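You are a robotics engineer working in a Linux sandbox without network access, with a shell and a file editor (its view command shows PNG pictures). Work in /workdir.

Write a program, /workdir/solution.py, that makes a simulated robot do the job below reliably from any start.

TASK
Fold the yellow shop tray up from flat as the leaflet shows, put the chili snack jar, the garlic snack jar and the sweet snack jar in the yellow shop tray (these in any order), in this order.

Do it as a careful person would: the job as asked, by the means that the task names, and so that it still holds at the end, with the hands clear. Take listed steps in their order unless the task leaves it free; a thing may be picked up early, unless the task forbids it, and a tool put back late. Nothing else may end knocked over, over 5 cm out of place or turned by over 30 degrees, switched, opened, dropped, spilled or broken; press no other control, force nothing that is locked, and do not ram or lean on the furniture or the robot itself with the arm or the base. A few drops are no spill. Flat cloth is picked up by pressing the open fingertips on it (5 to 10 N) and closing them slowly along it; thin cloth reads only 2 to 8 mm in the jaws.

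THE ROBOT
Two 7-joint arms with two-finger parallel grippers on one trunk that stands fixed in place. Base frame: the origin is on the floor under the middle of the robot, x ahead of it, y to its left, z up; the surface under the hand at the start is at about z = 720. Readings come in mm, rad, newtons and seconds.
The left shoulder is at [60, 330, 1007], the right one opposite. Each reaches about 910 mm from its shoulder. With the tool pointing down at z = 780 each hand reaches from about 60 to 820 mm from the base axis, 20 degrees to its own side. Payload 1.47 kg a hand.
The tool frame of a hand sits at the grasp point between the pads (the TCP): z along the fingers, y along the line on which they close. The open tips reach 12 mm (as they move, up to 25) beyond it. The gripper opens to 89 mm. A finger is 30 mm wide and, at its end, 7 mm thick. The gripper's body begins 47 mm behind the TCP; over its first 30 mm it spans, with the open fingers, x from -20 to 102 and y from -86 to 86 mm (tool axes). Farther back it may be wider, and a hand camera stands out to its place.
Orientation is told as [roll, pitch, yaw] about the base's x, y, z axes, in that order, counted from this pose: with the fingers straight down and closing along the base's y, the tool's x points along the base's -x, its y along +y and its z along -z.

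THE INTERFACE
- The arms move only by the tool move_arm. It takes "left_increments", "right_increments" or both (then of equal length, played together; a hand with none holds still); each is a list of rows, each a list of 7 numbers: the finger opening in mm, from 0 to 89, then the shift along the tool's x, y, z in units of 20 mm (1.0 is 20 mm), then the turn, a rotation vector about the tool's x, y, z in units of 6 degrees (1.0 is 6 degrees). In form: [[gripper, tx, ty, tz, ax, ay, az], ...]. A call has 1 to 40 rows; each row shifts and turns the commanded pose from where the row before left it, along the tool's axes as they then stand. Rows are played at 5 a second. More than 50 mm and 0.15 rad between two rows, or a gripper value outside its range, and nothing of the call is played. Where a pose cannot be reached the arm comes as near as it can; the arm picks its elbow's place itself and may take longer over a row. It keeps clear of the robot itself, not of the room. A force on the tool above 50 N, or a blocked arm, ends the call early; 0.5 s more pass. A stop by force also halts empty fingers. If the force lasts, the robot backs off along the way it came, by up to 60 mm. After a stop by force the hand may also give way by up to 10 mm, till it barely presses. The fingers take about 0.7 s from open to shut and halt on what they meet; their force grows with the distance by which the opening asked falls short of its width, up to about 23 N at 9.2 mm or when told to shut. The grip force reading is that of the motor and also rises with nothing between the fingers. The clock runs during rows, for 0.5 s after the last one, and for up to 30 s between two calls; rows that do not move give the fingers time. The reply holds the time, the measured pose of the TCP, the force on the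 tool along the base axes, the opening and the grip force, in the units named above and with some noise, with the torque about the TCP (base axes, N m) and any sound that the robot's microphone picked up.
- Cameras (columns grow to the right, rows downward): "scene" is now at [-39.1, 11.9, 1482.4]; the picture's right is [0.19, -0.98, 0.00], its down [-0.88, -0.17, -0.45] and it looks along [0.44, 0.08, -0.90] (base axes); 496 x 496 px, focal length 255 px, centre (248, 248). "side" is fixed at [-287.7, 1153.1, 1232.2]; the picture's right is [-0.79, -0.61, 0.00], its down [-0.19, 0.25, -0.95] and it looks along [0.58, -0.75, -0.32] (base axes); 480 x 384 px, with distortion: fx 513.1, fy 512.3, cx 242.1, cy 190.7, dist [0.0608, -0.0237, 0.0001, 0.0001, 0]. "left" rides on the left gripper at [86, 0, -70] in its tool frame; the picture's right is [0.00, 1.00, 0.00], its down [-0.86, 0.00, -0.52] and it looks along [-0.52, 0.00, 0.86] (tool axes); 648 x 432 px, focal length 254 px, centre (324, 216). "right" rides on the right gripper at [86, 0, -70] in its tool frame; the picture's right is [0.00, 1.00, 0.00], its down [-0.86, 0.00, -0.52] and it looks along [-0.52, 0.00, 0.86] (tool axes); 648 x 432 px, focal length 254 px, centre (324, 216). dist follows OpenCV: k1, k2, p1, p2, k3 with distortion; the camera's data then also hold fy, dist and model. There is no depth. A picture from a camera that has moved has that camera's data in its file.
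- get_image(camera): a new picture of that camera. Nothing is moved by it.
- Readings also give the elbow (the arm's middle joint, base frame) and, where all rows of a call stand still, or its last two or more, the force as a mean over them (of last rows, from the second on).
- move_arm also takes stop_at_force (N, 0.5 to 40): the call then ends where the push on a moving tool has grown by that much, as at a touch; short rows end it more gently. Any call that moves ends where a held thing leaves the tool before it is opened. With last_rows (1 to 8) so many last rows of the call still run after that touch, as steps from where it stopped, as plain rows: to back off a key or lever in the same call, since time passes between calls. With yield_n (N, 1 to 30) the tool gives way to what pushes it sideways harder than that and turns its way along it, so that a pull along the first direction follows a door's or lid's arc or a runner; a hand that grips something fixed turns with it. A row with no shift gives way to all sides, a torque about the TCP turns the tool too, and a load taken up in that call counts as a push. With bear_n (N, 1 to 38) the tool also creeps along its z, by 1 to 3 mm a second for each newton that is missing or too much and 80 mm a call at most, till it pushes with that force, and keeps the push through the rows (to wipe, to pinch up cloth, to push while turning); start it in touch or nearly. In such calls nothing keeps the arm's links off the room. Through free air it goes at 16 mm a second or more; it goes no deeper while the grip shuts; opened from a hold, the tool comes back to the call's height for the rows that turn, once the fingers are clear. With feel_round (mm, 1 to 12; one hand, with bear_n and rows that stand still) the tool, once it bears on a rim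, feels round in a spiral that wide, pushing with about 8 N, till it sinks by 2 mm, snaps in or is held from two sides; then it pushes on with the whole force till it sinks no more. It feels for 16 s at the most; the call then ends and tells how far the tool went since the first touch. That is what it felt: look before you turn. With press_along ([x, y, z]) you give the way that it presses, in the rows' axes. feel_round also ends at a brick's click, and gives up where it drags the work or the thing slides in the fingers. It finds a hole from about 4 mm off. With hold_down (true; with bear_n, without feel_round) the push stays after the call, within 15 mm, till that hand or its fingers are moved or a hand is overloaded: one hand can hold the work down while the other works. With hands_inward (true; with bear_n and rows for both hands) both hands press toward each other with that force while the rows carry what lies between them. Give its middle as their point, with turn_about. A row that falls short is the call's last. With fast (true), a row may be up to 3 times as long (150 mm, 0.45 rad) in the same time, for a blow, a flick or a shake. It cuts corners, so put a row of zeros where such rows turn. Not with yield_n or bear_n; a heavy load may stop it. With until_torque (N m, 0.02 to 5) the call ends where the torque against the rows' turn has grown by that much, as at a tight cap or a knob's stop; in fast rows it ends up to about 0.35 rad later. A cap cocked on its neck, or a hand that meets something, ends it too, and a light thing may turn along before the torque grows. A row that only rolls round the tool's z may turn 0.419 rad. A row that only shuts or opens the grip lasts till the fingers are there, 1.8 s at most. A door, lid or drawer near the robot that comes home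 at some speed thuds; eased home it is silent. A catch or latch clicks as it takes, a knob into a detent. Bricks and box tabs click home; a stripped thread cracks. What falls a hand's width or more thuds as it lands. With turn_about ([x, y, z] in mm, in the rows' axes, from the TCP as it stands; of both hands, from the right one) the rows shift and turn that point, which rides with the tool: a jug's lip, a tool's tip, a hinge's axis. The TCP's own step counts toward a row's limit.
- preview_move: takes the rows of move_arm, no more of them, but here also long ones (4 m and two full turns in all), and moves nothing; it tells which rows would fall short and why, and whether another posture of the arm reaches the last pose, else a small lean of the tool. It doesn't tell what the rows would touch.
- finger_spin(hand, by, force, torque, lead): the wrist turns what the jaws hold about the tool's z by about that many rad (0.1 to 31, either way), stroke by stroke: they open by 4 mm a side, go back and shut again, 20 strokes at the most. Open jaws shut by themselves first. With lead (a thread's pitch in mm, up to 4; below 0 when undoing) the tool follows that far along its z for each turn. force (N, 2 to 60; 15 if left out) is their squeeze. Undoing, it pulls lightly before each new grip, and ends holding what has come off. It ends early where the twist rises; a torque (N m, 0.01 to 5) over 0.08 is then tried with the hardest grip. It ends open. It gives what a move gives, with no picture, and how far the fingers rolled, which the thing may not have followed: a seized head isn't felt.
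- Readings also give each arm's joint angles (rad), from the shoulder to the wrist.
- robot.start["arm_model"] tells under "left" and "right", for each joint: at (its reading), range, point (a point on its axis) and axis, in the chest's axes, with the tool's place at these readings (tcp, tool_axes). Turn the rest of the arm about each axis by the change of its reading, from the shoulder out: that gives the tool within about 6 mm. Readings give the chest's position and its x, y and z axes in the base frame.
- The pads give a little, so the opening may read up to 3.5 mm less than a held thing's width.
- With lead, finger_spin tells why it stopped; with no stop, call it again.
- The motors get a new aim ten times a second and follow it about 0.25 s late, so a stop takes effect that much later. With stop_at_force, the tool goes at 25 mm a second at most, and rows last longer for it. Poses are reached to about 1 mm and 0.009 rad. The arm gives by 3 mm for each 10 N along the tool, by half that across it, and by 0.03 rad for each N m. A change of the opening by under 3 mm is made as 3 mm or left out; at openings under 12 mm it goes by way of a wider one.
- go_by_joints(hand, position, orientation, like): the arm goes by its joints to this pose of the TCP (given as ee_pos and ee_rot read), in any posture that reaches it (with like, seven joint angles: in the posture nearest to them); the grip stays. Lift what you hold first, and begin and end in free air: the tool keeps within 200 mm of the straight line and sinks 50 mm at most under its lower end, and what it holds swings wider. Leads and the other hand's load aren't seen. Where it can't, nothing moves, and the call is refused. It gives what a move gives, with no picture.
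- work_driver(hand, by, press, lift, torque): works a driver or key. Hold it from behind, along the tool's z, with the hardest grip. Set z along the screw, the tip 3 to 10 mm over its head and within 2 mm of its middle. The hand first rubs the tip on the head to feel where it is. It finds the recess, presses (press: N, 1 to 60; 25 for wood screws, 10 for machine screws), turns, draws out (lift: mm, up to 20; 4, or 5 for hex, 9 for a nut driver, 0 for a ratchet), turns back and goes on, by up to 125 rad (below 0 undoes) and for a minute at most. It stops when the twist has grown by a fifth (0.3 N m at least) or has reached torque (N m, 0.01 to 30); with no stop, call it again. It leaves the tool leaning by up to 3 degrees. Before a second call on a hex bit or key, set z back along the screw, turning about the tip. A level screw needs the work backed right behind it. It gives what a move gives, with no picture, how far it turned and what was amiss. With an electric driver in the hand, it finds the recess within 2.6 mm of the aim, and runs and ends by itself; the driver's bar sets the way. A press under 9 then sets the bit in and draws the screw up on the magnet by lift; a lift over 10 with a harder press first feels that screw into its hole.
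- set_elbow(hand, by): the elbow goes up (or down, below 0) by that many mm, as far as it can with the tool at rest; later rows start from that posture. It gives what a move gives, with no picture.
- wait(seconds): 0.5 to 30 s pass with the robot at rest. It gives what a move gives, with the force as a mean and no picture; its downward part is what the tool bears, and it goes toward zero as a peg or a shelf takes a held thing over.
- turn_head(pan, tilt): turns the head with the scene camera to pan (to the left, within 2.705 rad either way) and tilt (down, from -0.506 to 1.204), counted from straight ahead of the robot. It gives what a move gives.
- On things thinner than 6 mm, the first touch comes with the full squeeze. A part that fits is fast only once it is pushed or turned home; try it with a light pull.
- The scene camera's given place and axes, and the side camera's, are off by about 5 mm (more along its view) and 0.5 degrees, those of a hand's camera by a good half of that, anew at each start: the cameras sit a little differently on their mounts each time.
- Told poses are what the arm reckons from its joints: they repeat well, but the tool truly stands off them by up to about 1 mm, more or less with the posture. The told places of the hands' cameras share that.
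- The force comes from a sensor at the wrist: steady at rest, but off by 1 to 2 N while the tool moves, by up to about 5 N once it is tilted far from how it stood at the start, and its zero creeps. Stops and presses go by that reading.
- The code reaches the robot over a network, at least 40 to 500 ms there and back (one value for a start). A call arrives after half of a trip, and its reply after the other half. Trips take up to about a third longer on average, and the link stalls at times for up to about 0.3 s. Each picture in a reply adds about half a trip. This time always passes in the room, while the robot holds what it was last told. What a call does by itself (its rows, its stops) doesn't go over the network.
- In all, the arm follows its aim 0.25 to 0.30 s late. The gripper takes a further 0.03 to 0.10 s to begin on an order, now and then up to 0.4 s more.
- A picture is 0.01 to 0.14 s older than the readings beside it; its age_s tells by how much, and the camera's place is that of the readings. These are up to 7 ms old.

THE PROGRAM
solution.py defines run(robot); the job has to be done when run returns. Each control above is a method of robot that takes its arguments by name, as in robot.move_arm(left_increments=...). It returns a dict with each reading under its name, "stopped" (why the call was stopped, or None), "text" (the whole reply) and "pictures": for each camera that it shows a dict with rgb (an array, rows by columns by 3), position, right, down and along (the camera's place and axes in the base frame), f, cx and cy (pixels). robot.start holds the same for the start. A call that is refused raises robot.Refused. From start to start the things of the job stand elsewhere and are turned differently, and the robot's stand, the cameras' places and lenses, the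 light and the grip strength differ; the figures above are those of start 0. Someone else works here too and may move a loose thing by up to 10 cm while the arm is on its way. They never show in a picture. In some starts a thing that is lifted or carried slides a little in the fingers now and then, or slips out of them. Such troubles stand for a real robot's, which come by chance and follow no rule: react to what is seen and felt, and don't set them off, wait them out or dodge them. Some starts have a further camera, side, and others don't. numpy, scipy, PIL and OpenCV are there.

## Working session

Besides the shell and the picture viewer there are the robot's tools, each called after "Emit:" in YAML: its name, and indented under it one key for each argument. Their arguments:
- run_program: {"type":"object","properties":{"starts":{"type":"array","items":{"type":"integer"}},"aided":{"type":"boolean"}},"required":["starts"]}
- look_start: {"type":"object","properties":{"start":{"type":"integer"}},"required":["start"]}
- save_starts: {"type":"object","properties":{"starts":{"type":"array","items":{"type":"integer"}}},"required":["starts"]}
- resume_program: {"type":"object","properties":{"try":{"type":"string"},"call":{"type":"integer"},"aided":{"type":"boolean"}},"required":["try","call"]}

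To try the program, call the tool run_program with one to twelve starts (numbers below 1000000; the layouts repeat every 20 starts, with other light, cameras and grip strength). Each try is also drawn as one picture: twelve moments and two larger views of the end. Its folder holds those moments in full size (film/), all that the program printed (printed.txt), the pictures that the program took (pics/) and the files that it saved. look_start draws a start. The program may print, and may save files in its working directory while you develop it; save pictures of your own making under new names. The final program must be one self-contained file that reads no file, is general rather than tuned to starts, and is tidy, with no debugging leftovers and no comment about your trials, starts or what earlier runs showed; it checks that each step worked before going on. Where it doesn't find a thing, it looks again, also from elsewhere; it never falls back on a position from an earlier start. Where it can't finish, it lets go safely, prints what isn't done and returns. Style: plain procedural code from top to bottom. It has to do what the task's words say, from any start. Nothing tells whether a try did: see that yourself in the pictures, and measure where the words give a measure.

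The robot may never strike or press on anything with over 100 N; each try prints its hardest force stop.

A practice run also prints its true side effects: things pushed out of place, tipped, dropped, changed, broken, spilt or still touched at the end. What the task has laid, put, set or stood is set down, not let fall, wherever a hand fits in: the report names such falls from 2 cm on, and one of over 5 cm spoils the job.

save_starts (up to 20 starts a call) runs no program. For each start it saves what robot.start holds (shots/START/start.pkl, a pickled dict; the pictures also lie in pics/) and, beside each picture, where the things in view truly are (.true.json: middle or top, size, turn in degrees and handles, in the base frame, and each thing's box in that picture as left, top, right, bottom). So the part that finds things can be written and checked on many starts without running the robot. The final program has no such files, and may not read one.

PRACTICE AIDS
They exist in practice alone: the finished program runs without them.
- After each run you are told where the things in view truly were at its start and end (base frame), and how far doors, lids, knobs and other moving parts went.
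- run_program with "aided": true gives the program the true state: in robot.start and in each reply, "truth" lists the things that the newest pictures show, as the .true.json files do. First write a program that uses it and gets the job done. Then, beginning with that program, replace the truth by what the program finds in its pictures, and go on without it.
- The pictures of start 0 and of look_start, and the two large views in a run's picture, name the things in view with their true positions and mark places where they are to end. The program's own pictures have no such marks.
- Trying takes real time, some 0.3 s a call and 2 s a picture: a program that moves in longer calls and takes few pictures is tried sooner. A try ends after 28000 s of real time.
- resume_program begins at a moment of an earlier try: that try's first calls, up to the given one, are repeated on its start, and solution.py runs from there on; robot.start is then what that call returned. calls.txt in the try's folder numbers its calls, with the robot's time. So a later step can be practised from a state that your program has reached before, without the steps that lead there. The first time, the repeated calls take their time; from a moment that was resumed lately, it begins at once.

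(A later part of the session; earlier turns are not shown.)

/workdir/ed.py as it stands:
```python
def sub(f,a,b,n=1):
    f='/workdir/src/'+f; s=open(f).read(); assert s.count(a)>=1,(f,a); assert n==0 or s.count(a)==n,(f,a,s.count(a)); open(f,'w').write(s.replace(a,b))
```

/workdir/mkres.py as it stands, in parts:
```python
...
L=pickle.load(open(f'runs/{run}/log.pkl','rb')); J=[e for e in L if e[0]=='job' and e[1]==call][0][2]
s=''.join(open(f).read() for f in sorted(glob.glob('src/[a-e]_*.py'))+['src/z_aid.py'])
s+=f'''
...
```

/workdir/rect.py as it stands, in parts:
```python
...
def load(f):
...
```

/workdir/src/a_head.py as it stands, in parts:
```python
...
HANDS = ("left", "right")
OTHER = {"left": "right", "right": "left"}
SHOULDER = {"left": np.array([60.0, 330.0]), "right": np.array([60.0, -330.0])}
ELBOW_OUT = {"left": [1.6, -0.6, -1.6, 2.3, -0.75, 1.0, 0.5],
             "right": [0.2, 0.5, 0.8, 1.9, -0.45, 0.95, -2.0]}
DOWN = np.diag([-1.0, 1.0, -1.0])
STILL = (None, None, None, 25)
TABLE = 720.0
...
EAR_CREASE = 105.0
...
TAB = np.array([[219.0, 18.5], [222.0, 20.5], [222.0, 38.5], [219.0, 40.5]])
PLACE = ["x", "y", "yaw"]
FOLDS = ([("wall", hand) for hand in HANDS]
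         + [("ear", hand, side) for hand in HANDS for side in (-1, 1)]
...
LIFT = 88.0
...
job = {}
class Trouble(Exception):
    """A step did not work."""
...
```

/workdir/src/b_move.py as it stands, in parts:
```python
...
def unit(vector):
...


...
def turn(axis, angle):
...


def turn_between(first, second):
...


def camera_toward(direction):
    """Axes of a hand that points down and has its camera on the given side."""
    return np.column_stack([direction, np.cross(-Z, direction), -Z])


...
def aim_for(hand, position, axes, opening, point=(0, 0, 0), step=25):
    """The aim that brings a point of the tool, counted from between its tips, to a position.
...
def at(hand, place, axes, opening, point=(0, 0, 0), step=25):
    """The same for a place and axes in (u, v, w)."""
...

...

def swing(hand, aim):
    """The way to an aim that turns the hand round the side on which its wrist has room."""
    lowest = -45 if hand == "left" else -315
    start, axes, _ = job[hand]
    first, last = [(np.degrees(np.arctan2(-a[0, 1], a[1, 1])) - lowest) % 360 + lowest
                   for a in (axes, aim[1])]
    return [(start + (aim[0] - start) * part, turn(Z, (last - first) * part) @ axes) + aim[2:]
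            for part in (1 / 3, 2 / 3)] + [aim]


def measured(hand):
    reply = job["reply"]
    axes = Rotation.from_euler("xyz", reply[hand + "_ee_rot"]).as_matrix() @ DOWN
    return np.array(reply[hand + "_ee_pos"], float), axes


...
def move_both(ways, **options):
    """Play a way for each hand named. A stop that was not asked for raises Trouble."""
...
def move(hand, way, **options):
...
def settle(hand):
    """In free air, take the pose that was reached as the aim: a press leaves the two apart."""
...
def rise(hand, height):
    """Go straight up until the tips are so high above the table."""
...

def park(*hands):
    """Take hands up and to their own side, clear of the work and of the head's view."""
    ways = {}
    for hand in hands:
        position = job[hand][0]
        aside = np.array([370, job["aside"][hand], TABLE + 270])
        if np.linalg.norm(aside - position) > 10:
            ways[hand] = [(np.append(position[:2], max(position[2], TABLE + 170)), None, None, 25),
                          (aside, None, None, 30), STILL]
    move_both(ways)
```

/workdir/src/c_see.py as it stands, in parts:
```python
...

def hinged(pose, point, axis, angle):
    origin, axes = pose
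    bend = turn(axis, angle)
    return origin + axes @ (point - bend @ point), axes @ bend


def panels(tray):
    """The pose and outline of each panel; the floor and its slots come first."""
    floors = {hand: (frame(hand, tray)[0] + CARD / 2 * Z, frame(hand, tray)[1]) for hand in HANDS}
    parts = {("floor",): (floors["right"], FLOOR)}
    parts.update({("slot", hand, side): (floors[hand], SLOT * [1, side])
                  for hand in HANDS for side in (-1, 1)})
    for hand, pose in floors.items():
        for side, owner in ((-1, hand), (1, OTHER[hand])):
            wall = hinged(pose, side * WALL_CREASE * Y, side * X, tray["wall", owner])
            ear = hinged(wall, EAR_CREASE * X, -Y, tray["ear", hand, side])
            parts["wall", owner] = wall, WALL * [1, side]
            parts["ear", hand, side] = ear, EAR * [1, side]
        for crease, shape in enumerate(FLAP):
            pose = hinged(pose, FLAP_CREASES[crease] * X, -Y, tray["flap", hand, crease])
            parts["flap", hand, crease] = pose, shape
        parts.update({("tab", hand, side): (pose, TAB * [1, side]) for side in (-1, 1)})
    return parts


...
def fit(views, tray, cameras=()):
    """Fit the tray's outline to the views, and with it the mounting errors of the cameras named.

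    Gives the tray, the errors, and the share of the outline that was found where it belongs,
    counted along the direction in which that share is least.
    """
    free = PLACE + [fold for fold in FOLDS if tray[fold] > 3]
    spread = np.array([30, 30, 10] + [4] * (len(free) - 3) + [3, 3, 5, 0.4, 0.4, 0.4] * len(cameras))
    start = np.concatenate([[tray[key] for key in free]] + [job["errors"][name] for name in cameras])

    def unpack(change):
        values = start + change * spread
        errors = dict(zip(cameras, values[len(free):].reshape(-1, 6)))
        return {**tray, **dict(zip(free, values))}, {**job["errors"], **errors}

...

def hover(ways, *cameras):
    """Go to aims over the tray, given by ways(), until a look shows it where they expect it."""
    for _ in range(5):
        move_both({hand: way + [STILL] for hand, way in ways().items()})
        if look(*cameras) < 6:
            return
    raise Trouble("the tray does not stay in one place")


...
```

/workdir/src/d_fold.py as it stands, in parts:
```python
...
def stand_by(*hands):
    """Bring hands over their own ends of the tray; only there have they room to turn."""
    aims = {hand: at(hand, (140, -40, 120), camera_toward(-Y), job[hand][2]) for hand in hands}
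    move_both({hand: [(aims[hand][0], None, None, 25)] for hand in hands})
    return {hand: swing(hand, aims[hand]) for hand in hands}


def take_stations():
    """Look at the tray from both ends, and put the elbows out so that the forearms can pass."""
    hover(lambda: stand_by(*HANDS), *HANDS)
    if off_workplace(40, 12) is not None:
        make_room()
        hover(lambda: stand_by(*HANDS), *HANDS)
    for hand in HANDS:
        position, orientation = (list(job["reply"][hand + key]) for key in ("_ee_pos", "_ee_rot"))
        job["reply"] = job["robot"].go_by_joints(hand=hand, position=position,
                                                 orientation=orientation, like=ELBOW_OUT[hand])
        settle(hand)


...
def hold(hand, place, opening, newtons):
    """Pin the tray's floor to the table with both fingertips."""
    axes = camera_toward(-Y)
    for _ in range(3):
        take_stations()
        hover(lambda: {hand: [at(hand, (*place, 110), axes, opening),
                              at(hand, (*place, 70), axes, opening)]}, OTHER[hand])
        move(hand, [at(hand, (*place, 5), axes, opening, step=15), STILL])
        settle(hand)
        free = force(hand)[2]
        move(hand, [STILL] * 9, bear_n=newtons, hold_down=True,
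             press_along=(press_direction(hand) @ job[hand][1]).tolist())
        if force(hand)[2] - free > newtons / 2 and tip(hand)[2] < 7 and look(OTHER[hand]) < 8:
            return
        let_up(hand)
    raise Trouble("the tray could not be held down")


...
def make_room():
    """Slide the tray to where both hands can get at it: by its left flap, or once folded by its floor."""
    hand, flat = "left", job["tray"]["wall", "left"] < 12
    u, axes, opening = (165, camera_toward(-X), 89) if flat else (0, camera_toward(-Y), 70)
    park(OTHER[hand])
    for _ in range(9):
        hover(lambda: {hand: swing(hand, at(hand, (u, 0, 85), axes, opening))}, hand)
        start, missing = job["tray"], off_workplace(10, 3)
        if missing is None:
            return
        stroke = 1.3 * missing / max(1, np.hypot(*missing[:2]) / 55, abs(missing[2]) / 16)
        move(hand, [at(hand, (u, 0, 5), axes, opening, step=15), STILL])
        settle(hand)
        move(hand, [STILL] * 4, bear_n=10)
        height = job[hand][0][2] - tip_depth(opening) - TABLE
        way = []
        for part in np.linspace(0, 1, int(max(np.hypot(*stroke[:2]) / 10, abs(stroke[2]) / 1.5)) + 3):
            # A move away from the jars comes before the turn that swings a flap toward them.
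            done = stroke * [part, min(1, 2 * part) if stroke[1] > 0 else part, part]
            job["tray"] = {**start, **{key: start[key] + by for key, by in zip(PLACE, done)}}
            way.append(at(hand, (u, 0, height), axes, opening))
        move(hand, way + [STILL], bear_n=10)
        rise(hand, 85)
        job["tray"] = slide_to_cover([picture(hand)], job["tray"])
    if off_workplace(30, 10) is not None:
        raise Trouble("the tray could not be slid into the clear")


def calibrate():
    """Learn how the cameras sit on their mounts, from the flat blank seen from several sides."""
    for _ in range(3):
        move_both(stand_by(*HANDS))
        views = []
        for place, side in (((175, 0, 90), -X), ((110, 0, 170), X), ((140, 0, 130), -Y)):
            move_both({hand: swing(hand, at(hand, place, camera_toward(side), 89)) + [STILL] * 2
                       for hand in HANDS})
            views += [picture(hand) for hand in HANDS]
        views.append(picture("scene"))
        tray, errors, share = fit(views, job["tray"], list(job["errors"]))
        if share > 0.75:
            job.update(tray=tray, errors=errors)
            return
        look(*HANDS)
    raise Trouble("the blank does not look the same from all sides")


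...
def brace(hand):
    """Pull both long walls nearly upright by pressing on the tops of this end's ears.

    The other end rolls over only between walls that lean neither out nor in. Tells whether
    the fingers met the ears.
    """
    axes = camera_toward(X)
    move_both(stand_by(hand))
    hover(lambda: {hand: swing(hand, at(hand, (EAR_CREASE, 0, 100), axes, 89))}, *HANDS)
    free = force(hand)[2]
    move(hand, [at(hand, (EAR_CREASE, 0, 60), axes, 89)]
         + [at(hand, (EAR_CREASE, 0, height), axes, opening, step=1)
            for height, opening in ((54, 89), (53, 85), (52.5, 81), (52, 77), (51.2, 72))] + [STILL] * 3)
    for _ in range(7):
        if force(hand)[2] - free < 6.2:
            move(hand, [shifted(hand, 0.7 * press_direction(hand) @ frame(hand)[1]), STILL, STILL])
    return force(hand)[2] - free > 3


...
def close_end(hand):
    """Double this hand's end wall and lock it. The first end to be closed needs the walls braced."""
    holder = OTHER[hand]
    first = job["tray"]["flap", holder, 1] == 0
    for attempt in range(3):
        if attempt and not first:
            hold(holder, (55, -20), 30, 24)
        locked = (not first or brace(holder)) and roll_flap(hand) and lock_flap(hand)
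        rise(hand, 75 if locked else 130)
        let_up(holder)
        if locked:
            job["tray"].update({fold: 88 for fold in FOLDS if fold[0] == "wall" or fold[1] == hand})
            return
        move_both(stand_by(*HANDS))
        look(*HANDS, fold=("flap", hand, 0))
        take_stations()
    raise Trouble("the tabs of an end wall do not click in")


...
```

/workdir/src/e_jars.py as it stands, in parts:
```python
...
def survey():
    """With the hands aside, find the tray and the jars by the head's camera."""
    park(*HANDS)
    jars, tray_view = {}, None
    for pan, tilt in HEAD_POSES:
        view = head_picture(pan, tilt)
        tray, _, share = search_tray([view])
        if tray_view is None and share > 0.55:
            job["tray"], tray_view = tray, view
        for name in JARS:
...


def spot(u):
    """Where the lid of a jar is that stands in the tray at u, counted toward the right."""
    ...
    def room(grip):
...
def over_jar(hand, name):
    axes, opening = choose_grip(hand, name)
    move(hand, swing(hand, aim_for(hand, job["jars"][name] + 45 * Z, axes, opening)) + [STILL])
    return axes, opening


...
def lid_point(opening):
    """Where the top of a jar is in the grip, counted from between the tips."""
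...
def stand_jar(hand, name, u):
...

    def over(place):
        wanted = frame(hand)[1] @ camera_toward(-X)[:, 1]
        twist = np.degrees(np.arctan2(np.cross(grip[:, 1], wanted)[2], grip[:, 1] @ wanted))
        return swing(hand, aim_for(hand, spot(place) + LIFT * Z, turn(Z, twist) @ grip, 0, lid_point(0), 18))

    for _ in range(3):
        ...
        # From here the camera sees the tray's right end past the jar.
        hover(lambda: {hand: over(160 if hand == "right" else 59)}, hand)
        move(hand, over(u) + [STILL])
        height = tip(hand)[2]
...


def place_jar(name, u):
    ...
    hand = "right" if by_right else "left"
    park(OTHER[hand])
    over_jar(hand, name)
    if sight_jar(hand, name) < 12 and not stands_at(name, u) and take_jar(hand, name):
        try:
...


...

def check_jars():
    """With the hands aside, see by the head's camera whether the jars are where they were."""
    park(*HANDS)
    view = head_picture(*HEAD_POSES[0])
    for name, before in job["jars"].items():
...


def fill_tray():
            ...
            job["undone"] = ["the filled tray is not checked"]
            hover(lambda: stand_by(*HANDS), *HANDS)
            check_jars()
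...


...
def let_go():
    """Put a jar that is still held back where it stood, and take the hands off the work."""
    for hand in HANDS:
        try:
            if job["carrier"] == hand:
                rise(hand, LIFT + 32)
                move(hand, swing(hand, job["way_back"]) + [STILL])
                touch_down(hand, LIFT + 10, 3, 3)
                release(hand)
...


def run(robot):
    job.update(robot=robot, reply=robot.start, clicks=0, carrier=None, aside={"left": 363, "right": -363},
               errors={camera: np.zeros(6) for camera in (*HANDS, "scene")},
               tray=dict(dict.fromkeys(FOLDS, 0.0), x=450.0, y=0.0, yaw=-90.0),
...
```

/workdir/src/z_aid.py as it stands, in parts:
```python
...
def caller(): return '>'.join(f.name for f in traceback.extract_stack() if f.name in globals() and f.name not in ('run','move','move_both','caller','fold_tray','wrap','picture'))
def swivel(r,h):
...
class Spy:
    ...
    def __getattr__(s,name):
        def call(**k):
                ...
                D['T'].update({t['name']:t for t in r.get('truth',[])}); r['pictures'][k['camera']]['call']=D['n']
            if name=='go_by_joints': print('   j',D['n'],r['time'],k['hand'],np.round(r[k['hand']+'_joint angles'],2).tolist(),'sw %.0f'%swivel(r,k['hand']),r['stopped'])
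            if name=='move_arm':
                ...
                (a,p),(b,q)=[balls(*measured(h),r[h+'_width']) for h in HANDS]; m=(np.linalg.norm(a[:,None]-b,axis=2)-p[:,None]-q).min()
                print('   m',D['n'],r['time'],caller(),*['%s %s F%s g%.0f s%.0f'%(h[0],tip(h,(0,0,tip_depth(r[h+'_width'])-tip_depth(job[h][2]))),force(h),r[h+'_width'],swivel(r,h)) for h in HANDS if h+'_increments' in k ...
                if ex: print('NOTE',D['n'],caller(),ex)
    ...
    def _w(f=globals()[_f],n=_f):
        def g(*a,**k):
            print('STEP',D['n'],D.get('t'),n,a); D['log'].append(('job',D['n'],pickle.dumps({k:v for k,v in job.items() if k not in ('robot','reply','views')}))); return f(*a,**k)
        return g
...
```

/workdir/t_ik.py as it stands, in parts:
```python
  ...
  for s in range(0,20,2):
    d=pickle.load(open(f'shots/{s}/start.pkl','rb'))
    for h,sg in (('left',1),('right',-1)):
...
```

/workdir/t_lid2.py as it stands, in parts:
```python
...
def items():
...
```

```bash
cd /workdir && python3 - <<'E'
import pickle
print({str((d['chest position'],d['chest axes'])) for d in (pickle.load(open(f'shots/{s}/start.pkl','rb')) for s in range(20))})
from ed import sub
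sub('a_head.py','''ELBOW_OUT = {"left": [1.6, -0.6, -1.6, 2.3, -0.75, 1.0, 0.5],
             "right": [0.2, 0.5, 0.8, 1.9, -0.45, 0.95, -2.0]}
''','''ELBOW_LEAN = {"left": 42, "right": -30}
# Two postures put the elbow out. One leaves the shoulder room near by, the other far across.
NEAR = [1.5, -0.7, -1.5, 2.3, -0.75, 1.0]
FAR = [-1.2, 0.7, 1.5, 2.3, -0.75, 1.0]
''')
sub('a_head.py','''PLACE = ["x", "y", "yaw"]
''','''LOCKED = 89.5
PLACE = ["x", "y", "yaw"]
''')
s=open('src/c_see.py').read(); a=s.index('def hinged'); b=s.index('def panels'); h=s[a:b]; open('src/c_see.py','w').write(s[:a]+s[b:])
sub('a_head.py','def camera_toward',h+'def camera_toward')
sub('c_see.py','if tray[fold] > 3]','if tray[fold] > 3 and tray[fold] != LOCKED]')
sub('d_fold.py','{fold: 88 for','{fold: LOCKED for')
s=open('src/b_move.py').read(); a=s.index('def swing'); b=s.index('def measured')
s=s[:a]+'''def swing(hand, aim):
    """Short legs to an aim that turn the hand round the side on which its wrist has room."""
    lowest = -45 if hand == "left" else -315
    start, axes, _ = job[hand]
    first, last = [(np.degrees(np.arctan2(-a[0, 1], a[1, 1])) - lowest) % 360 + lowest
                   for a in (axes, aim[1])]
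    legs = 1 + int(max(abs(last - first) / 80, np.linalg.norm(aim[0] - start) / 200))
    return [(start + (aim[0] - start) * part, turn(Z, (last - first) * part) @ axes) + aim[2:]
            for part in np.arange(1, legs) / legs] + [aim]


'''+s[b:]
s=s[:s.index('def park')]+'''def elbow_out(hand, position, axes):
    """Joint angles for a pose, with the elbow leaning outward.

    So the forearms can pass each other, and the upper arm is never upright, where it steers badly.
    """
    model = job["start"]["arm_model"][hand]

    def misfit(joints):
        pose, places = (np.array(job["start"]["chest position"]), np.eye(3)), []
        for point, axis, change in zip(np.array(model["point"]), model["axis"], joints - model["at"]):
            places.append(pose[0] + pose[1] @ point)
            pose = hinged(pose, point, axis, np.degrees(change))
        elbow, along = places[3] - places[0], unit(places[4] - places[0])
        side = np.cross(Z, along)
        return [*(pose[0] + pose[1] @ model["tcp"] - position) / 4,
                *turn_between(pose[1] @ np.transpose(model["tool_axes"]), axes),
                np.degrees(np.arctan2(elbow @ side, elbow @ np.cross(along, side))) - ELBOW_LEAN[hand]]

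    return least_squares(misfit, job["posture"][hand] + [job["reply"][hand + "_joint angles"][6]]).x.tolist()


def travel(hand, aim):
    """Go to an aim through free air, by the joints, and arrive with the elbow out."""
    for position, axes, *_ in swing(hand, aim):
        orientation = Rotation.from_matrix(axes @ DOWN).as_euler("xyz").tolist()
        job["reply"] = job["robot"].go_by_joints(hand=hand, position=position.tolist(), orientation=orientation,
                                                 like=elbow_out(hand, position, axes))
        settle(hand)
        if job["reply"]["stopped"]:
            raise Trouble(job["reply"]["stopped"])


def park(*hands):
    """Take hands up and to their own side, clear of the work and of the head's view."""
    for hand in hands:
        aside = np.array([410, job["aside"][hand], TABLE + 270])
        if np.linalg.norm(aside - job[hand][0]) > 10:
            rise(hand, 150)
            travel(hand, (aside, turn(Z, 45 * np.sign(aside[1])) @ DOWN))


'''
open('src/b_move.py','w').write(s)
sub('d_fold.py','''    """Bring hands over their own ends of the tray; only there have they room to turn."""
    aims = {hand: at(hand, (140, -40, 120), camera_toward(-Y), job[hand][2]) for hand in hands}
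    move_both({hand: [(aims[hand][0], None, None, 25)] for hand in hands})
    return {hand: swing(hand, aims[hand]) for hand in hands}
''','''    """Bring hands over their own ends of the tray; only there have they room to turn."""
    aims = {hand: at(hand, (140, -40, 125), camera_toward(-Y), job[hand][2]) for hand in hands}
    move_both({hand: [(aim[0], None, None, 25)] for hand, aim in aims.items()
               if np.linalg.norm(aim[0] - job[hand][0]) < 250})
    for hand, aim in aims.items():
        travel(hand, aim)
''')
sub('d_fold.py','''    """Look at the tray from both ends, and put the elbows out so that the forearms can pass."""''','''    """Look at the tray from both ends, and fetch it back if it has strayed."""''')
sub('d_fold.py','''    for hand in HANDS:
        position, orientation = (list(job["reply"][hand + key]) for key in ("_ee_pos", "_ee_rot"))
        job["reply"] = job["robot"].go_by_joints(hand=hand, position=position,
                                                 orientation=orientation, like=ELBOW_OUT[hand])
        settle(hand)
''','')
sub('c_see.py','''def hover(ways, *cameras):
    """Go to aims over the tray, given by ways(), until a look shows it where they expect it."""
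    for _ in range(5):
        move_both({hand: way + [STILL] for hand, way in ways().items()})
''','''def hover(approach, *cameras):
    """Repeat a move to a place over the tray until a look shows the tray where it was expected."""
    for _ in range(5):
        approach()
''')
sub('d_fold.py','move_both(stand_by(*HANDS))','stand_by(*HANDS)',0)
sub('d_fold.py','move_both(stand_by(hand))','stand_by(hand)')
sub('d_fold.py','''        hover(lambda: {hand: [at(hand, (*place, 110), axes, opening),
                              at(hand, (*place, 70), axes, opening)]}, OTHER[hand])''','''        hover(lambda: move(hand, [at(hand, (*place, 110), axes, opening),
                                  at(hand, (*place, 70), axes, opening), STILL]), OTHER[hand])''')
sub('d_fold.py','''hover(lambda: {hand: swing(hand, at(hand, (u, 0, 85), axes, opening))}, hand)''','''hover(lambda: travel(hand, at(hand, (u, 0, 85), axes, opening)), hand)''')
sub('d_fold.py','''    park(OTHER[hand])
    for _ in range(9):''','''    park(OTHER[hand])
    move(hand, [(None, None, opening, 25)])
    for _ in range(9):''')
sub('d_fold.py','''hover(lambda: {hand: swing(hand, at(hand, (EAR_CREASE, 0, 100), axes, 89))}, *HANDS)''','''move(hand, [(None, None, 89, 25)])
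    hover(lambda: travel(hand, at(hand, (EAR_CREASE, 0, 100), axes, 89)), *HANDS)''')
sub('e_jars.py','''    move(hand, swing(hand, aim_for(hand, job["jars"][name] + 45 * Z, axes, opening)) + [STILL])
''','''    travel(hand, aim_for(hand, job["jars"][name] + 50 * Z, axes, opening))
    move(hand, [(None, None, opening, 25), STILL])
''')
sub('e_jars.py','''hover(lambda: {hand: over(160 if hand == "right" else 59)}, hand)
        move(hand, over(u) + [STILL])''','''hover(lambda: carry_to(160 if hand == "right" else 59), hand)
        carry_to(u)''')
sub('e_jars.py','''    def over(place):''','''    def carry_to(place):''')
sub('e_jars.py','''        return swing(hand, aim_for(hand, spot(place) + LIFT * Z, turn(Z, twist) @ grip, 0, lid_point(0), 18))
''','''        aim = aim_for(hand, spot(place) + LIFT * Z, turn(Z, twist) @ grip, 0, lid_point(0), 18)
        move(hand, swing(hand, aim) + [STILL])
''')
sub('e_jars.py','''    check_jars()
    for _ in range(24):''','''    check_jars()
    job["posture"]["left"] = FAR
    travel("left", job["left"])
    for _ in range(24):''')
sub('e_jars.py','''    job.update(robot=robot, reply=robot.start, clicks=0, carrier=None, aside={"left": 363, "right": -363},
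''','''    job.update(robot=robot, start=robot.start, reply=robot.start, clicks=0, carrier=None,
               aside={"left": 363, "right": -340}, posture={"left": NEAR, "right": FAR},
''')
sub('e_jars.py','''    park(*HANDS)
    jars, tray_view''','''    move_both({hand: [(np.array([370, job["aside"][hand], TABLE + 270]), None, None, 30)] for hand in HANDS})
    park(*HANDS)
    jars, tray_view''')
sub('z_aid.py',"('robot','reply','views')}))","('robot','reply','views','start')}|{'start':{k:job['start'][k] for k in ('arm_model','chest position')}}))")
sub('z_aid.py',"'%s %s F%s g%.0f s%.0f'","'%s %s F%s g%.0f s%.0f q%.1f,%.2f'")
sub('z_aid.py',"swivel(r,h)) for h","swivel(r,h),*r[h+'_joint angles'][:2]) for h")
sub('z_aid.py',"k['hand'],np.round(r[k['hand']+'_joint angles'],2).tolist(),","caller(),k['hand'],np.round(r[k['hand']+'_joint angles'],1).tolist(),'dq %.2f dp %.1f'%(abs(np.subtract(k['like'],r[k['hand']+'_joint angles'])).max(),np.linalg.norm(np.subtract(k['position'],r[k['hand']+'_ee_pos']))),")
E
cat src/[a-e]_*.py src/z_aid.py > solution.py && python3 - <<'E'
import pickle,time,numpy as np,solution as S
d=pickle.load(open('shots/0/start.pkl','rb')); S.job.update(start=d,reply=d)
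t=time.time()
for h,P in (('left',S.NEAR),('left',S.FAR),('right',S.FAR)):
    S.job['posture']={h:P}; sg=1 if h=='left' else -1
    for p,yaw in (((410,590*sg,990),45),((410,350*sg,990),45),((275,345*sg,820),110),((330,436*sg,860),182),((660,-127*sg,850),130),((290,140*sg,850),15),((470,-70*sg,860),0)):
        d[h+'_joint angles'][6]=-2.7+np.radians(max(0,yaw-70))
        print(h,p,yaw,np.round(S.elbow_out(h,np.array(p,float),S.turn(S.Z,yaw*sg)@S.DOWN),2).tolist())
print(time.time()-t)
E
```

```text
{'([-0.1, 0.1, 1007.1], [[1.0, 0.0, 0.0], [0.0, 1.0, 0.0], [0.0, 0.0, 1.0]])', '([-0.1, -0.1, 1006.9], [[1.0, 0.0004, 0.0], [-0.0004, 1.0, 0.0], [0.0, 0.0, 1.0]])', '([0.1, -0.0, 1007.0], [[1.0, 0.0004, 0.0], [-0.0004, 1.0, 0.0], [0.0, 0.0, 1.0]])', '([-0.1, -0.0, 1006.8], [[1.0, 0.0004, 0.0], [-0.0004, 1.0, 0.0], [0.0, 0.0, 1.0]])', '([-0.1, -0.1, 1007.2], [[1.0, 0.0, 0.0], [0.0, 1.0, 0.0], [0.0, 0.0, 1.0]])', '([-0.2, -0.0, 1007.0], [[1.0, 0.0004, 0.0], [-0.0004, 1.0, 0.0], [0.0, 0.0, 1.0]])', '([-0.1, 0.0, 1007.0], [[1.0, 0.0004, 0.0], [-0.0004, 1.0, 0.0], [0.0, 0.0, 1.0]])', '([0.0, 0.1, 1007.2], [[1.0, 0.0004, 0.0], [-0.0004, 1.0, 0.0], [0.0, 0.0, 1.0]])', '([0.1, 0.2, 1006.9], [[1.0, 0.0, 0.0], [0.0, 1.0, 0.0], [0.0, 0.0, 1.0]])', '([0.2, -0.1, 1007.2], [[1.0, 0.0004, 0.0], [-0.0004, 1.0, 0.0], [0.0, 0.0, 1.0]])', '([0.0, -0.1, 1007.0], [[1.0, 0.0004, 0.0], [-0.0004, 1.0, 0.0], [0.0, 0.0, 1.0]])', '([0.1, 0.2, 1006.9], [[1.0, 0.0004, 0.0], [-0.0004, 1.0, 0.0], [0.0, 0.0, 1.0]])', '([-0.1, 0.1, 1006.8], [[1.0, 0.0004, 0.0], [-0.0004, 1.0, 0.0], [0.0, 0.0, 1.0]])', '([-0.0, -0.1, 1007.0], [[1.0, 0.0, 0.0], [0.0, 1.0, 0.0], [0.0, 0.0, 1.0]])', '([-0.0, -0.0, 1007.0], [[1.0, 0.0, 0.0], [0.0, 1.0, 0.0], [0.0, 0.0, 1.0]])', '([0.1, -0.0, 1007.0], [[1.0, 0.0, 0.0], [0.0, 1.0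, 0.0], [0.0, 0.0, 1.0]])', '([0.0, -0.1, 1007.0], [[1.0, 0.0, 0.0], [0.0, 1.0, 0.0], [0.0, 0.0, 1.0]])', '([0.0, 0.0, 1007.0], [[1.0, 0.0004, 0.0], [-0.0004, 1.0, 0.0], [0.0, 0.0, 1.0]])', '([0.1, 0.0, 1006.9], [[1.0, 0.0, 0.0], [0.0, 1.0, 0.0], [0.0, 0.0, 1.0]])'}Traceback (most recent call last):
  File "<stdin>", line 16, in <module>
  File "/workdir/ed.py", line 2, in sub
    f='/workdir/src/'+f; s=open(f).read(); assert s.count(a)>=1,(f,a); assert n==0 or s.count(a)==n,(f,a,s.count(a)); open(f,'w').write(s.replace(a,b))
                                                  ^^^^^^^^^^^^^
AssertionError: ('/workdir/src/a_head.py', 'def camera_toward')
Traceback (most recent call last):
  File "<stdin>", line 8, in <module>
AttributeError: module 'solution' has no attribute 'elbow_out'
```

```bash
cd /workdir && python3 - <<'E'
from ed import sub
h='''def hinged(pose, point, axis, angle):
    origin, axes = pose
    bend = turn(axis, angle)
    return origin + axes @ (point - bend @ point), axes @ bend


'''
sub('b_move.py','def camera_toward',h+'def camera_toward')
sub('c_see.py','if tray[fold] > 3]','if tray[fold] > 3 and tray[fold] != LOCKED]')
sub('d_fold.py','{fold: 88 for','{fold: LOCKED for')
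s=open('src/b_move.py').read(); a=s.index('def swing'); b=s.index('def measured')
s=s[:a]+'''def swing(hand, aim):
    """Short legs to an aim that turn the hand round the side on which its wrist has room."""
    lowest = -45 if hand == "left" else -315
    start, axes, _ = job[hand]
    first, last = [(np.degrees(np.arctan2(-a[0, 1], a[1, 1])) - lowest) % 360 + lowest
                   for a in (axes, aim[1])]
    legs = 1 + int(max(abs(last - first) / 100, np.linalg.norm(aim[0] - start) / 220))
    return [(start + (aim[0] - start) * part, turn(Z, (last - first) * part) @ axes) + aim[2:]
            for part in np.arange(1, legs) / legs] + [aim]


'''+s[b:]
s=s[:s.index('def park')]+'''def elbow_out(hand, position, axes):
    """Joint angles for a pose, with the elbow leaning outward.

    So the forearms can pass each other, and the upper arm is never upright, where it steers badly.
    """
    model = job["start"]["arm_model"][hand]

    def misfit(joints):
        pose, places = (np.array(job["start"]["chest position"]), np.eye(3)), []
        for point, axis, change in zip(np.array(model["point"]), model["axis"], joints - model["at"]):
            places.append(pose[0] + pose[1] @ point)
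            pose = hinged(pose, point, axis, np.degrees(change))
        elbow, along = places[3] - places[0], unit(places[4] - places[0])
        side = np.cross(Z, along)
        return [*(pose[0] + pose[1] @ model["tcp"] - position) / 4,
                *turn_between(pose[1] @ np.transpose(model["tool_axes"]), axes),
                np.degrees(np.arctan2(elbow @ side, elbow @ np.cross(along, side))) - ELBOW_LEAN[hand]]

    return least_squares(misfit, job["posture"][hand] + [job["reply"][hand + "_joint angles"][6]]).x.tolist()


def travel(hand, aim):
    """Go to an aim through free air, by the joints, and arrive with the elbow out."""
    for position, axes, *_ in swing(hand, aim):
        orientation = Rotation.from_matrix(axes @ DOWN).as_euler("xyz").tolist()
        job["reply"] = job["robot"].go_by_joints(hand=hand, position=position.tolist(), orientation=orientation,
                                                 like=elbow_out(hand, position, axes))
        settle(hand)
        if job["reply"]["stopped"]:
            raise Trouble(job["reply"]["stopped"])


def park(*hands):
    """Take hands up and to their own side, clear of the work and of the head's view."""
    for hand in hands:
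        aside = np.array([410, job["aside"][hand], TABLE + 270])
        if np.linalg.norm(aside - job[hand][0]) > 10:
            rise(hand, 150)
            travel(hand, (aside, turn(Z, 45 * np.sign(aside[1])) @ DOWN))


'''
open('src/b_move.py','w').write(s)
sub('d_fold.py','''    """Bring hands over their own ends of the tray; only there have they room to turn."""
    aims = {hand: at(hand, (140, -40, 120), camera_toward(-Y), job[hand][2]) for hand in hands}
    move_both({hand: [(aims[hand][0], None, None, 25)] for hand in hands})
    return {hand: swing(hand, aims[hand]) for hand in hands}
''','''    """Bring hands over their own ends of the tray; only there have they room to turn."""
    aims = {hand: at(hand, (140, -40, 125), camera_toward(-Y), job[hand][2]) for hand in hands}
    move_both({hand: [(aim[0], None, None, 25)] for hand, aim in aims.items()
               if 20 < np.linalg.norm(aim[0] - job[hand][0]) < 250})
    for hand, aim in aims.items():
        travel(hand, aim)
''')
sub('d_fold.py','''    """Look at the tray from both ends, and put the elbows out so that the forearms can pass."""''','''    """Look at the tray from both ends, and fetch it back if it has strayed."""''')
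sub('d_fold.py','''    for hand in HANDS:
        position, orientation = (list(job["reply"][hand + key]) for key in ("_ee_pos", "_ee_rot"))
        job["reply"] = job["robot"].go_by_joints(hand=hand, position=position,
                                                 orientation=orientation, like=ELBOW_OUT[hand])
        settle(hand)
''','')
sub('c_see.py','''def hover(ways, *cameras):
    """Go to aims over the tray, given by ways(), until a look shows it where they expect it."""
    for _ in range(5):
        move_both({hand: way + [STILL] for hand, way in ways().items()})
''','''def hover(approach, *cameras):
    """Repeat a move to a place over the tray until a look shows the tray where it was expected."""
    for _ in range(5):
        approach()
''')
sub('d_fold.py','move_both(stand_by(*HANDS))','stand_by(*HANDS)',0)
sub('d_fold.py','move_both(stand_by(hand))','stand_by(hand)')
sub('d_fold.py','''        hover(lambda: {hand: [at(hand, (*place, 110), axes, opening),
                              at(hand, (*place, 70), axes, opening)]}, OTHER[hand])''','''        hover(lambda: move(hand, [at(hand, (*place, 110), axes, opening),
                                  at(hand, (*place, 70), axes, opening), STILL]), OTHER[hand])''')
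sub('d_fold.py','''hover(lambda: {hand: swing(hand, at(hand, (u, 0, 85), axes, opening))}, hand)''','''hover(lambda: travel(hand, at(hand, (u, 0, 85), axes, opening)), hand)''')
sub('d_fold.py','''    park(OTHER[hand])
    for _ in range(9):''','''    park(OTHER[hand])
    move(hand, [(None, None, opening, 25)])
    for _ in range(9):''')
sub('d_fold.py','''hover(lambda: {hand: swing(hand, at(hand, (EAR_CREASE, 0, 100), axes, 89))}, *HANDS)''','''move(hand, [(None, None, 89, 25)])
    hover(lambda: travel(hand, at(hand, (EAR_CREASE, 0, 100), axes, 89)), *HANDS)''')
sub('e_jars.py','''    move(hand, swing(hand, aim_for(hand, job["jars"][name] + 45 * Z, axes, opening)) + [STILL])
''','''    travel(hand, aim_for(hand, job["jars"][name] + 50 * Z, axes, opening))
    move(hand, [(None, None, opening, 25), STILL])
''')
sub('e_jars.py','''hover(lambda: {hand: over(160 if hand == "right" else 59)}, hand)
        move(hand, over(u) + [STILL])''','''hover(lambda: carry_to(160 if hand == "right" else 59), hand)
        carry_to(u)''')
sub('e_jars.py','''    def over(place):''','''    def carry_to(place):''')
sub('e_jars.py','''        return swing(hand, aim_for(hand, spot(place) + LIFT * Z, turn(Z, twist) @ grip, 0, lid_point(0), 18))
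''','''        aim = aim_for(hand, spot(place) + LIFT * Z, turn(Z, twist) @ grip, 0, lid_point(0), 18)
        move(hand, swing(hand, aim) + [STILL])
''')
sub('e_jars.py','''    check_jars()
    for _ in range(24):''','''    check_jars()
    job["posture"]["left"] = FAR
    travel("left", job["left"])
    for _ in range(24):''')
sub('e_jars.py','''    job.update(robot=robot, reply=robot.start, clicks=0, carrier=None, aside={"left": 363, "right": -363},
''','''    job.update(robot=robot, start=robot.start, reply=robot.start, clicks=0, carrier=None,
               aside={"left": 363, "right": -340}, posture={"left": NEAR, "right": FAR},
''')
sub('e_jars.py','''    park(*HANDS)
    jars, tray_view''','''    move_both({hand: [(np.array([370, job["aside"][hand], TABLE + 270]), None, None, 30)] for hand in HANDS})
    park(*HANDS)
    jars, tray_view''')
sub('z_aid.py',"('robot','reply','views')}))","('robot','reply','views','start')}|{'start':{k:job['start'][k] for k in ('arm_model','chest position')}}))")
sub('z_aid.py',"'%s %s F%s g%.0f s%.0f'","'%s %s F%s g%.0f s%.0f q%.1f,%.2f'")
sub('z_aid.py',"swivel(r,h)) for h","swivel(r,h),*r[h+'_joint angles'][:2]) for h")
sub('z_aid.py',"k['hand'],np.round(r[k['hand']+'_joint angles'],2).tolist(),","caller(),k['hand'],np.round(r[k['hand']+'_joint angles'],1).tolist(),'dq %.2f dp %.1f'%(abs(np.subtract(k['like'],r[k['hand']+'_joint angles'])).max(),np.linalg.norm(np.subtract(k['position'],r[k['hand']+'_ee_pos']))),")
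E
cat src/[a-e]_*.py src/z_aid.py > solution.py && python3 - <<'E'
import pickle,time,numpy as np,solution as S
d=pickle.load(open('shots/0/start.pkl','rb')); S.job.update(start=d,reply=d)
t=time.time()
for h,P in (('left',S.NEAR),('right',S.FAR)):
    S.job['posture']={h:P}; sg=1 if h=='left' else -1
    for p,yaw in (((410,590*sg,990),45),((410,350*sg,990),45),((275,345*sg,820),110),((330,436*sg,860),182),((660,-127*sg,850),130),((290,140*sg,850),15),((470,-70*sg,860),0)):
        d[h+'_joint angles'][6]=-2.7+np.radians(max(0,yaw-70))
        print(h,p,yaw,np.round(S.elbow_out(h,np.array(p,float),S.turn(S.Z,yaw*sg)@S.DOWN),2).tolist())
print(time.time()-t)
E
```

```text
left (410, 590, 990) 45 [0.89, -0.64, -1.25, 2.07, -0.62, 1.35, -2.49]
left (410, 350, 990) 45 [1.06, -0.74, -0.89, 2.35, -0.56, 1.36, -1.9]
left (275, 345, 820) 110 [0.6, -0.94, -0.89, 3.04, -0.83, 1.0, -0.71]
left (330, 436, 860) 182 [0.61, -0.81, -1.01, 2.76, -0.79, 1.05, 0.27]
left (660, -127, 850) 130 [3.65, -1.31, -2.38, 0.4, -0.74, 1.45, -0.09]
left (290, 140, 850) 15 [1.74, -0.79, -1.09, 2.74, -0.83, 1.02, -1.56]
left (470, -70, 860) 0 [3.04, -0.81, -2.01, 1.7, -0.8, 1.16, -1.88]
right (410, -590, 990) 45 [-2.38, 0.47, 1.92, 2.09, -0.46, 1.26, -2.62]
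right (410, -350, 990) 45 [-2.29, 0.6, 2.39, 2.36, -0.42, 1.27, -2.03]
right (275, -345, 820) 110 [-2.71, 0.83, 2.46, 3.07, -0.64, 0.89, -0.85]
right (330, -436, 860) 182 [-2.71, 0.66, 2.3, 2.78, -0.61, 0.93, 0.13]
right (660, 127, 850) 130 [0.59, 1.28, 0.33, 0.4, -0.32, 1.41, -0.16]
right (290, -140, 850) 15 [-1.57, 0.62, 2.21, 2.76, -0.64, 0.89, -1.7]
right (470, 70, 860) 0 [0.03, 0.66, 0.92, 1.72, -0.6, 1.06, -1.99]
1.1777713298797607
```

```bash
cd /workdir && python3 - <<'E'
from ed import sub
sub('e_jars.py','''for hand in HANDS})
    park(*HANDS)
    jars, tray_view''','''for hand in HANDS})
    jars, tray_view''')
E
cat src/[a-e]_*.py src/z_aid.py > solution.py && python3 -c "import solution"
```

```text
(no output)
```

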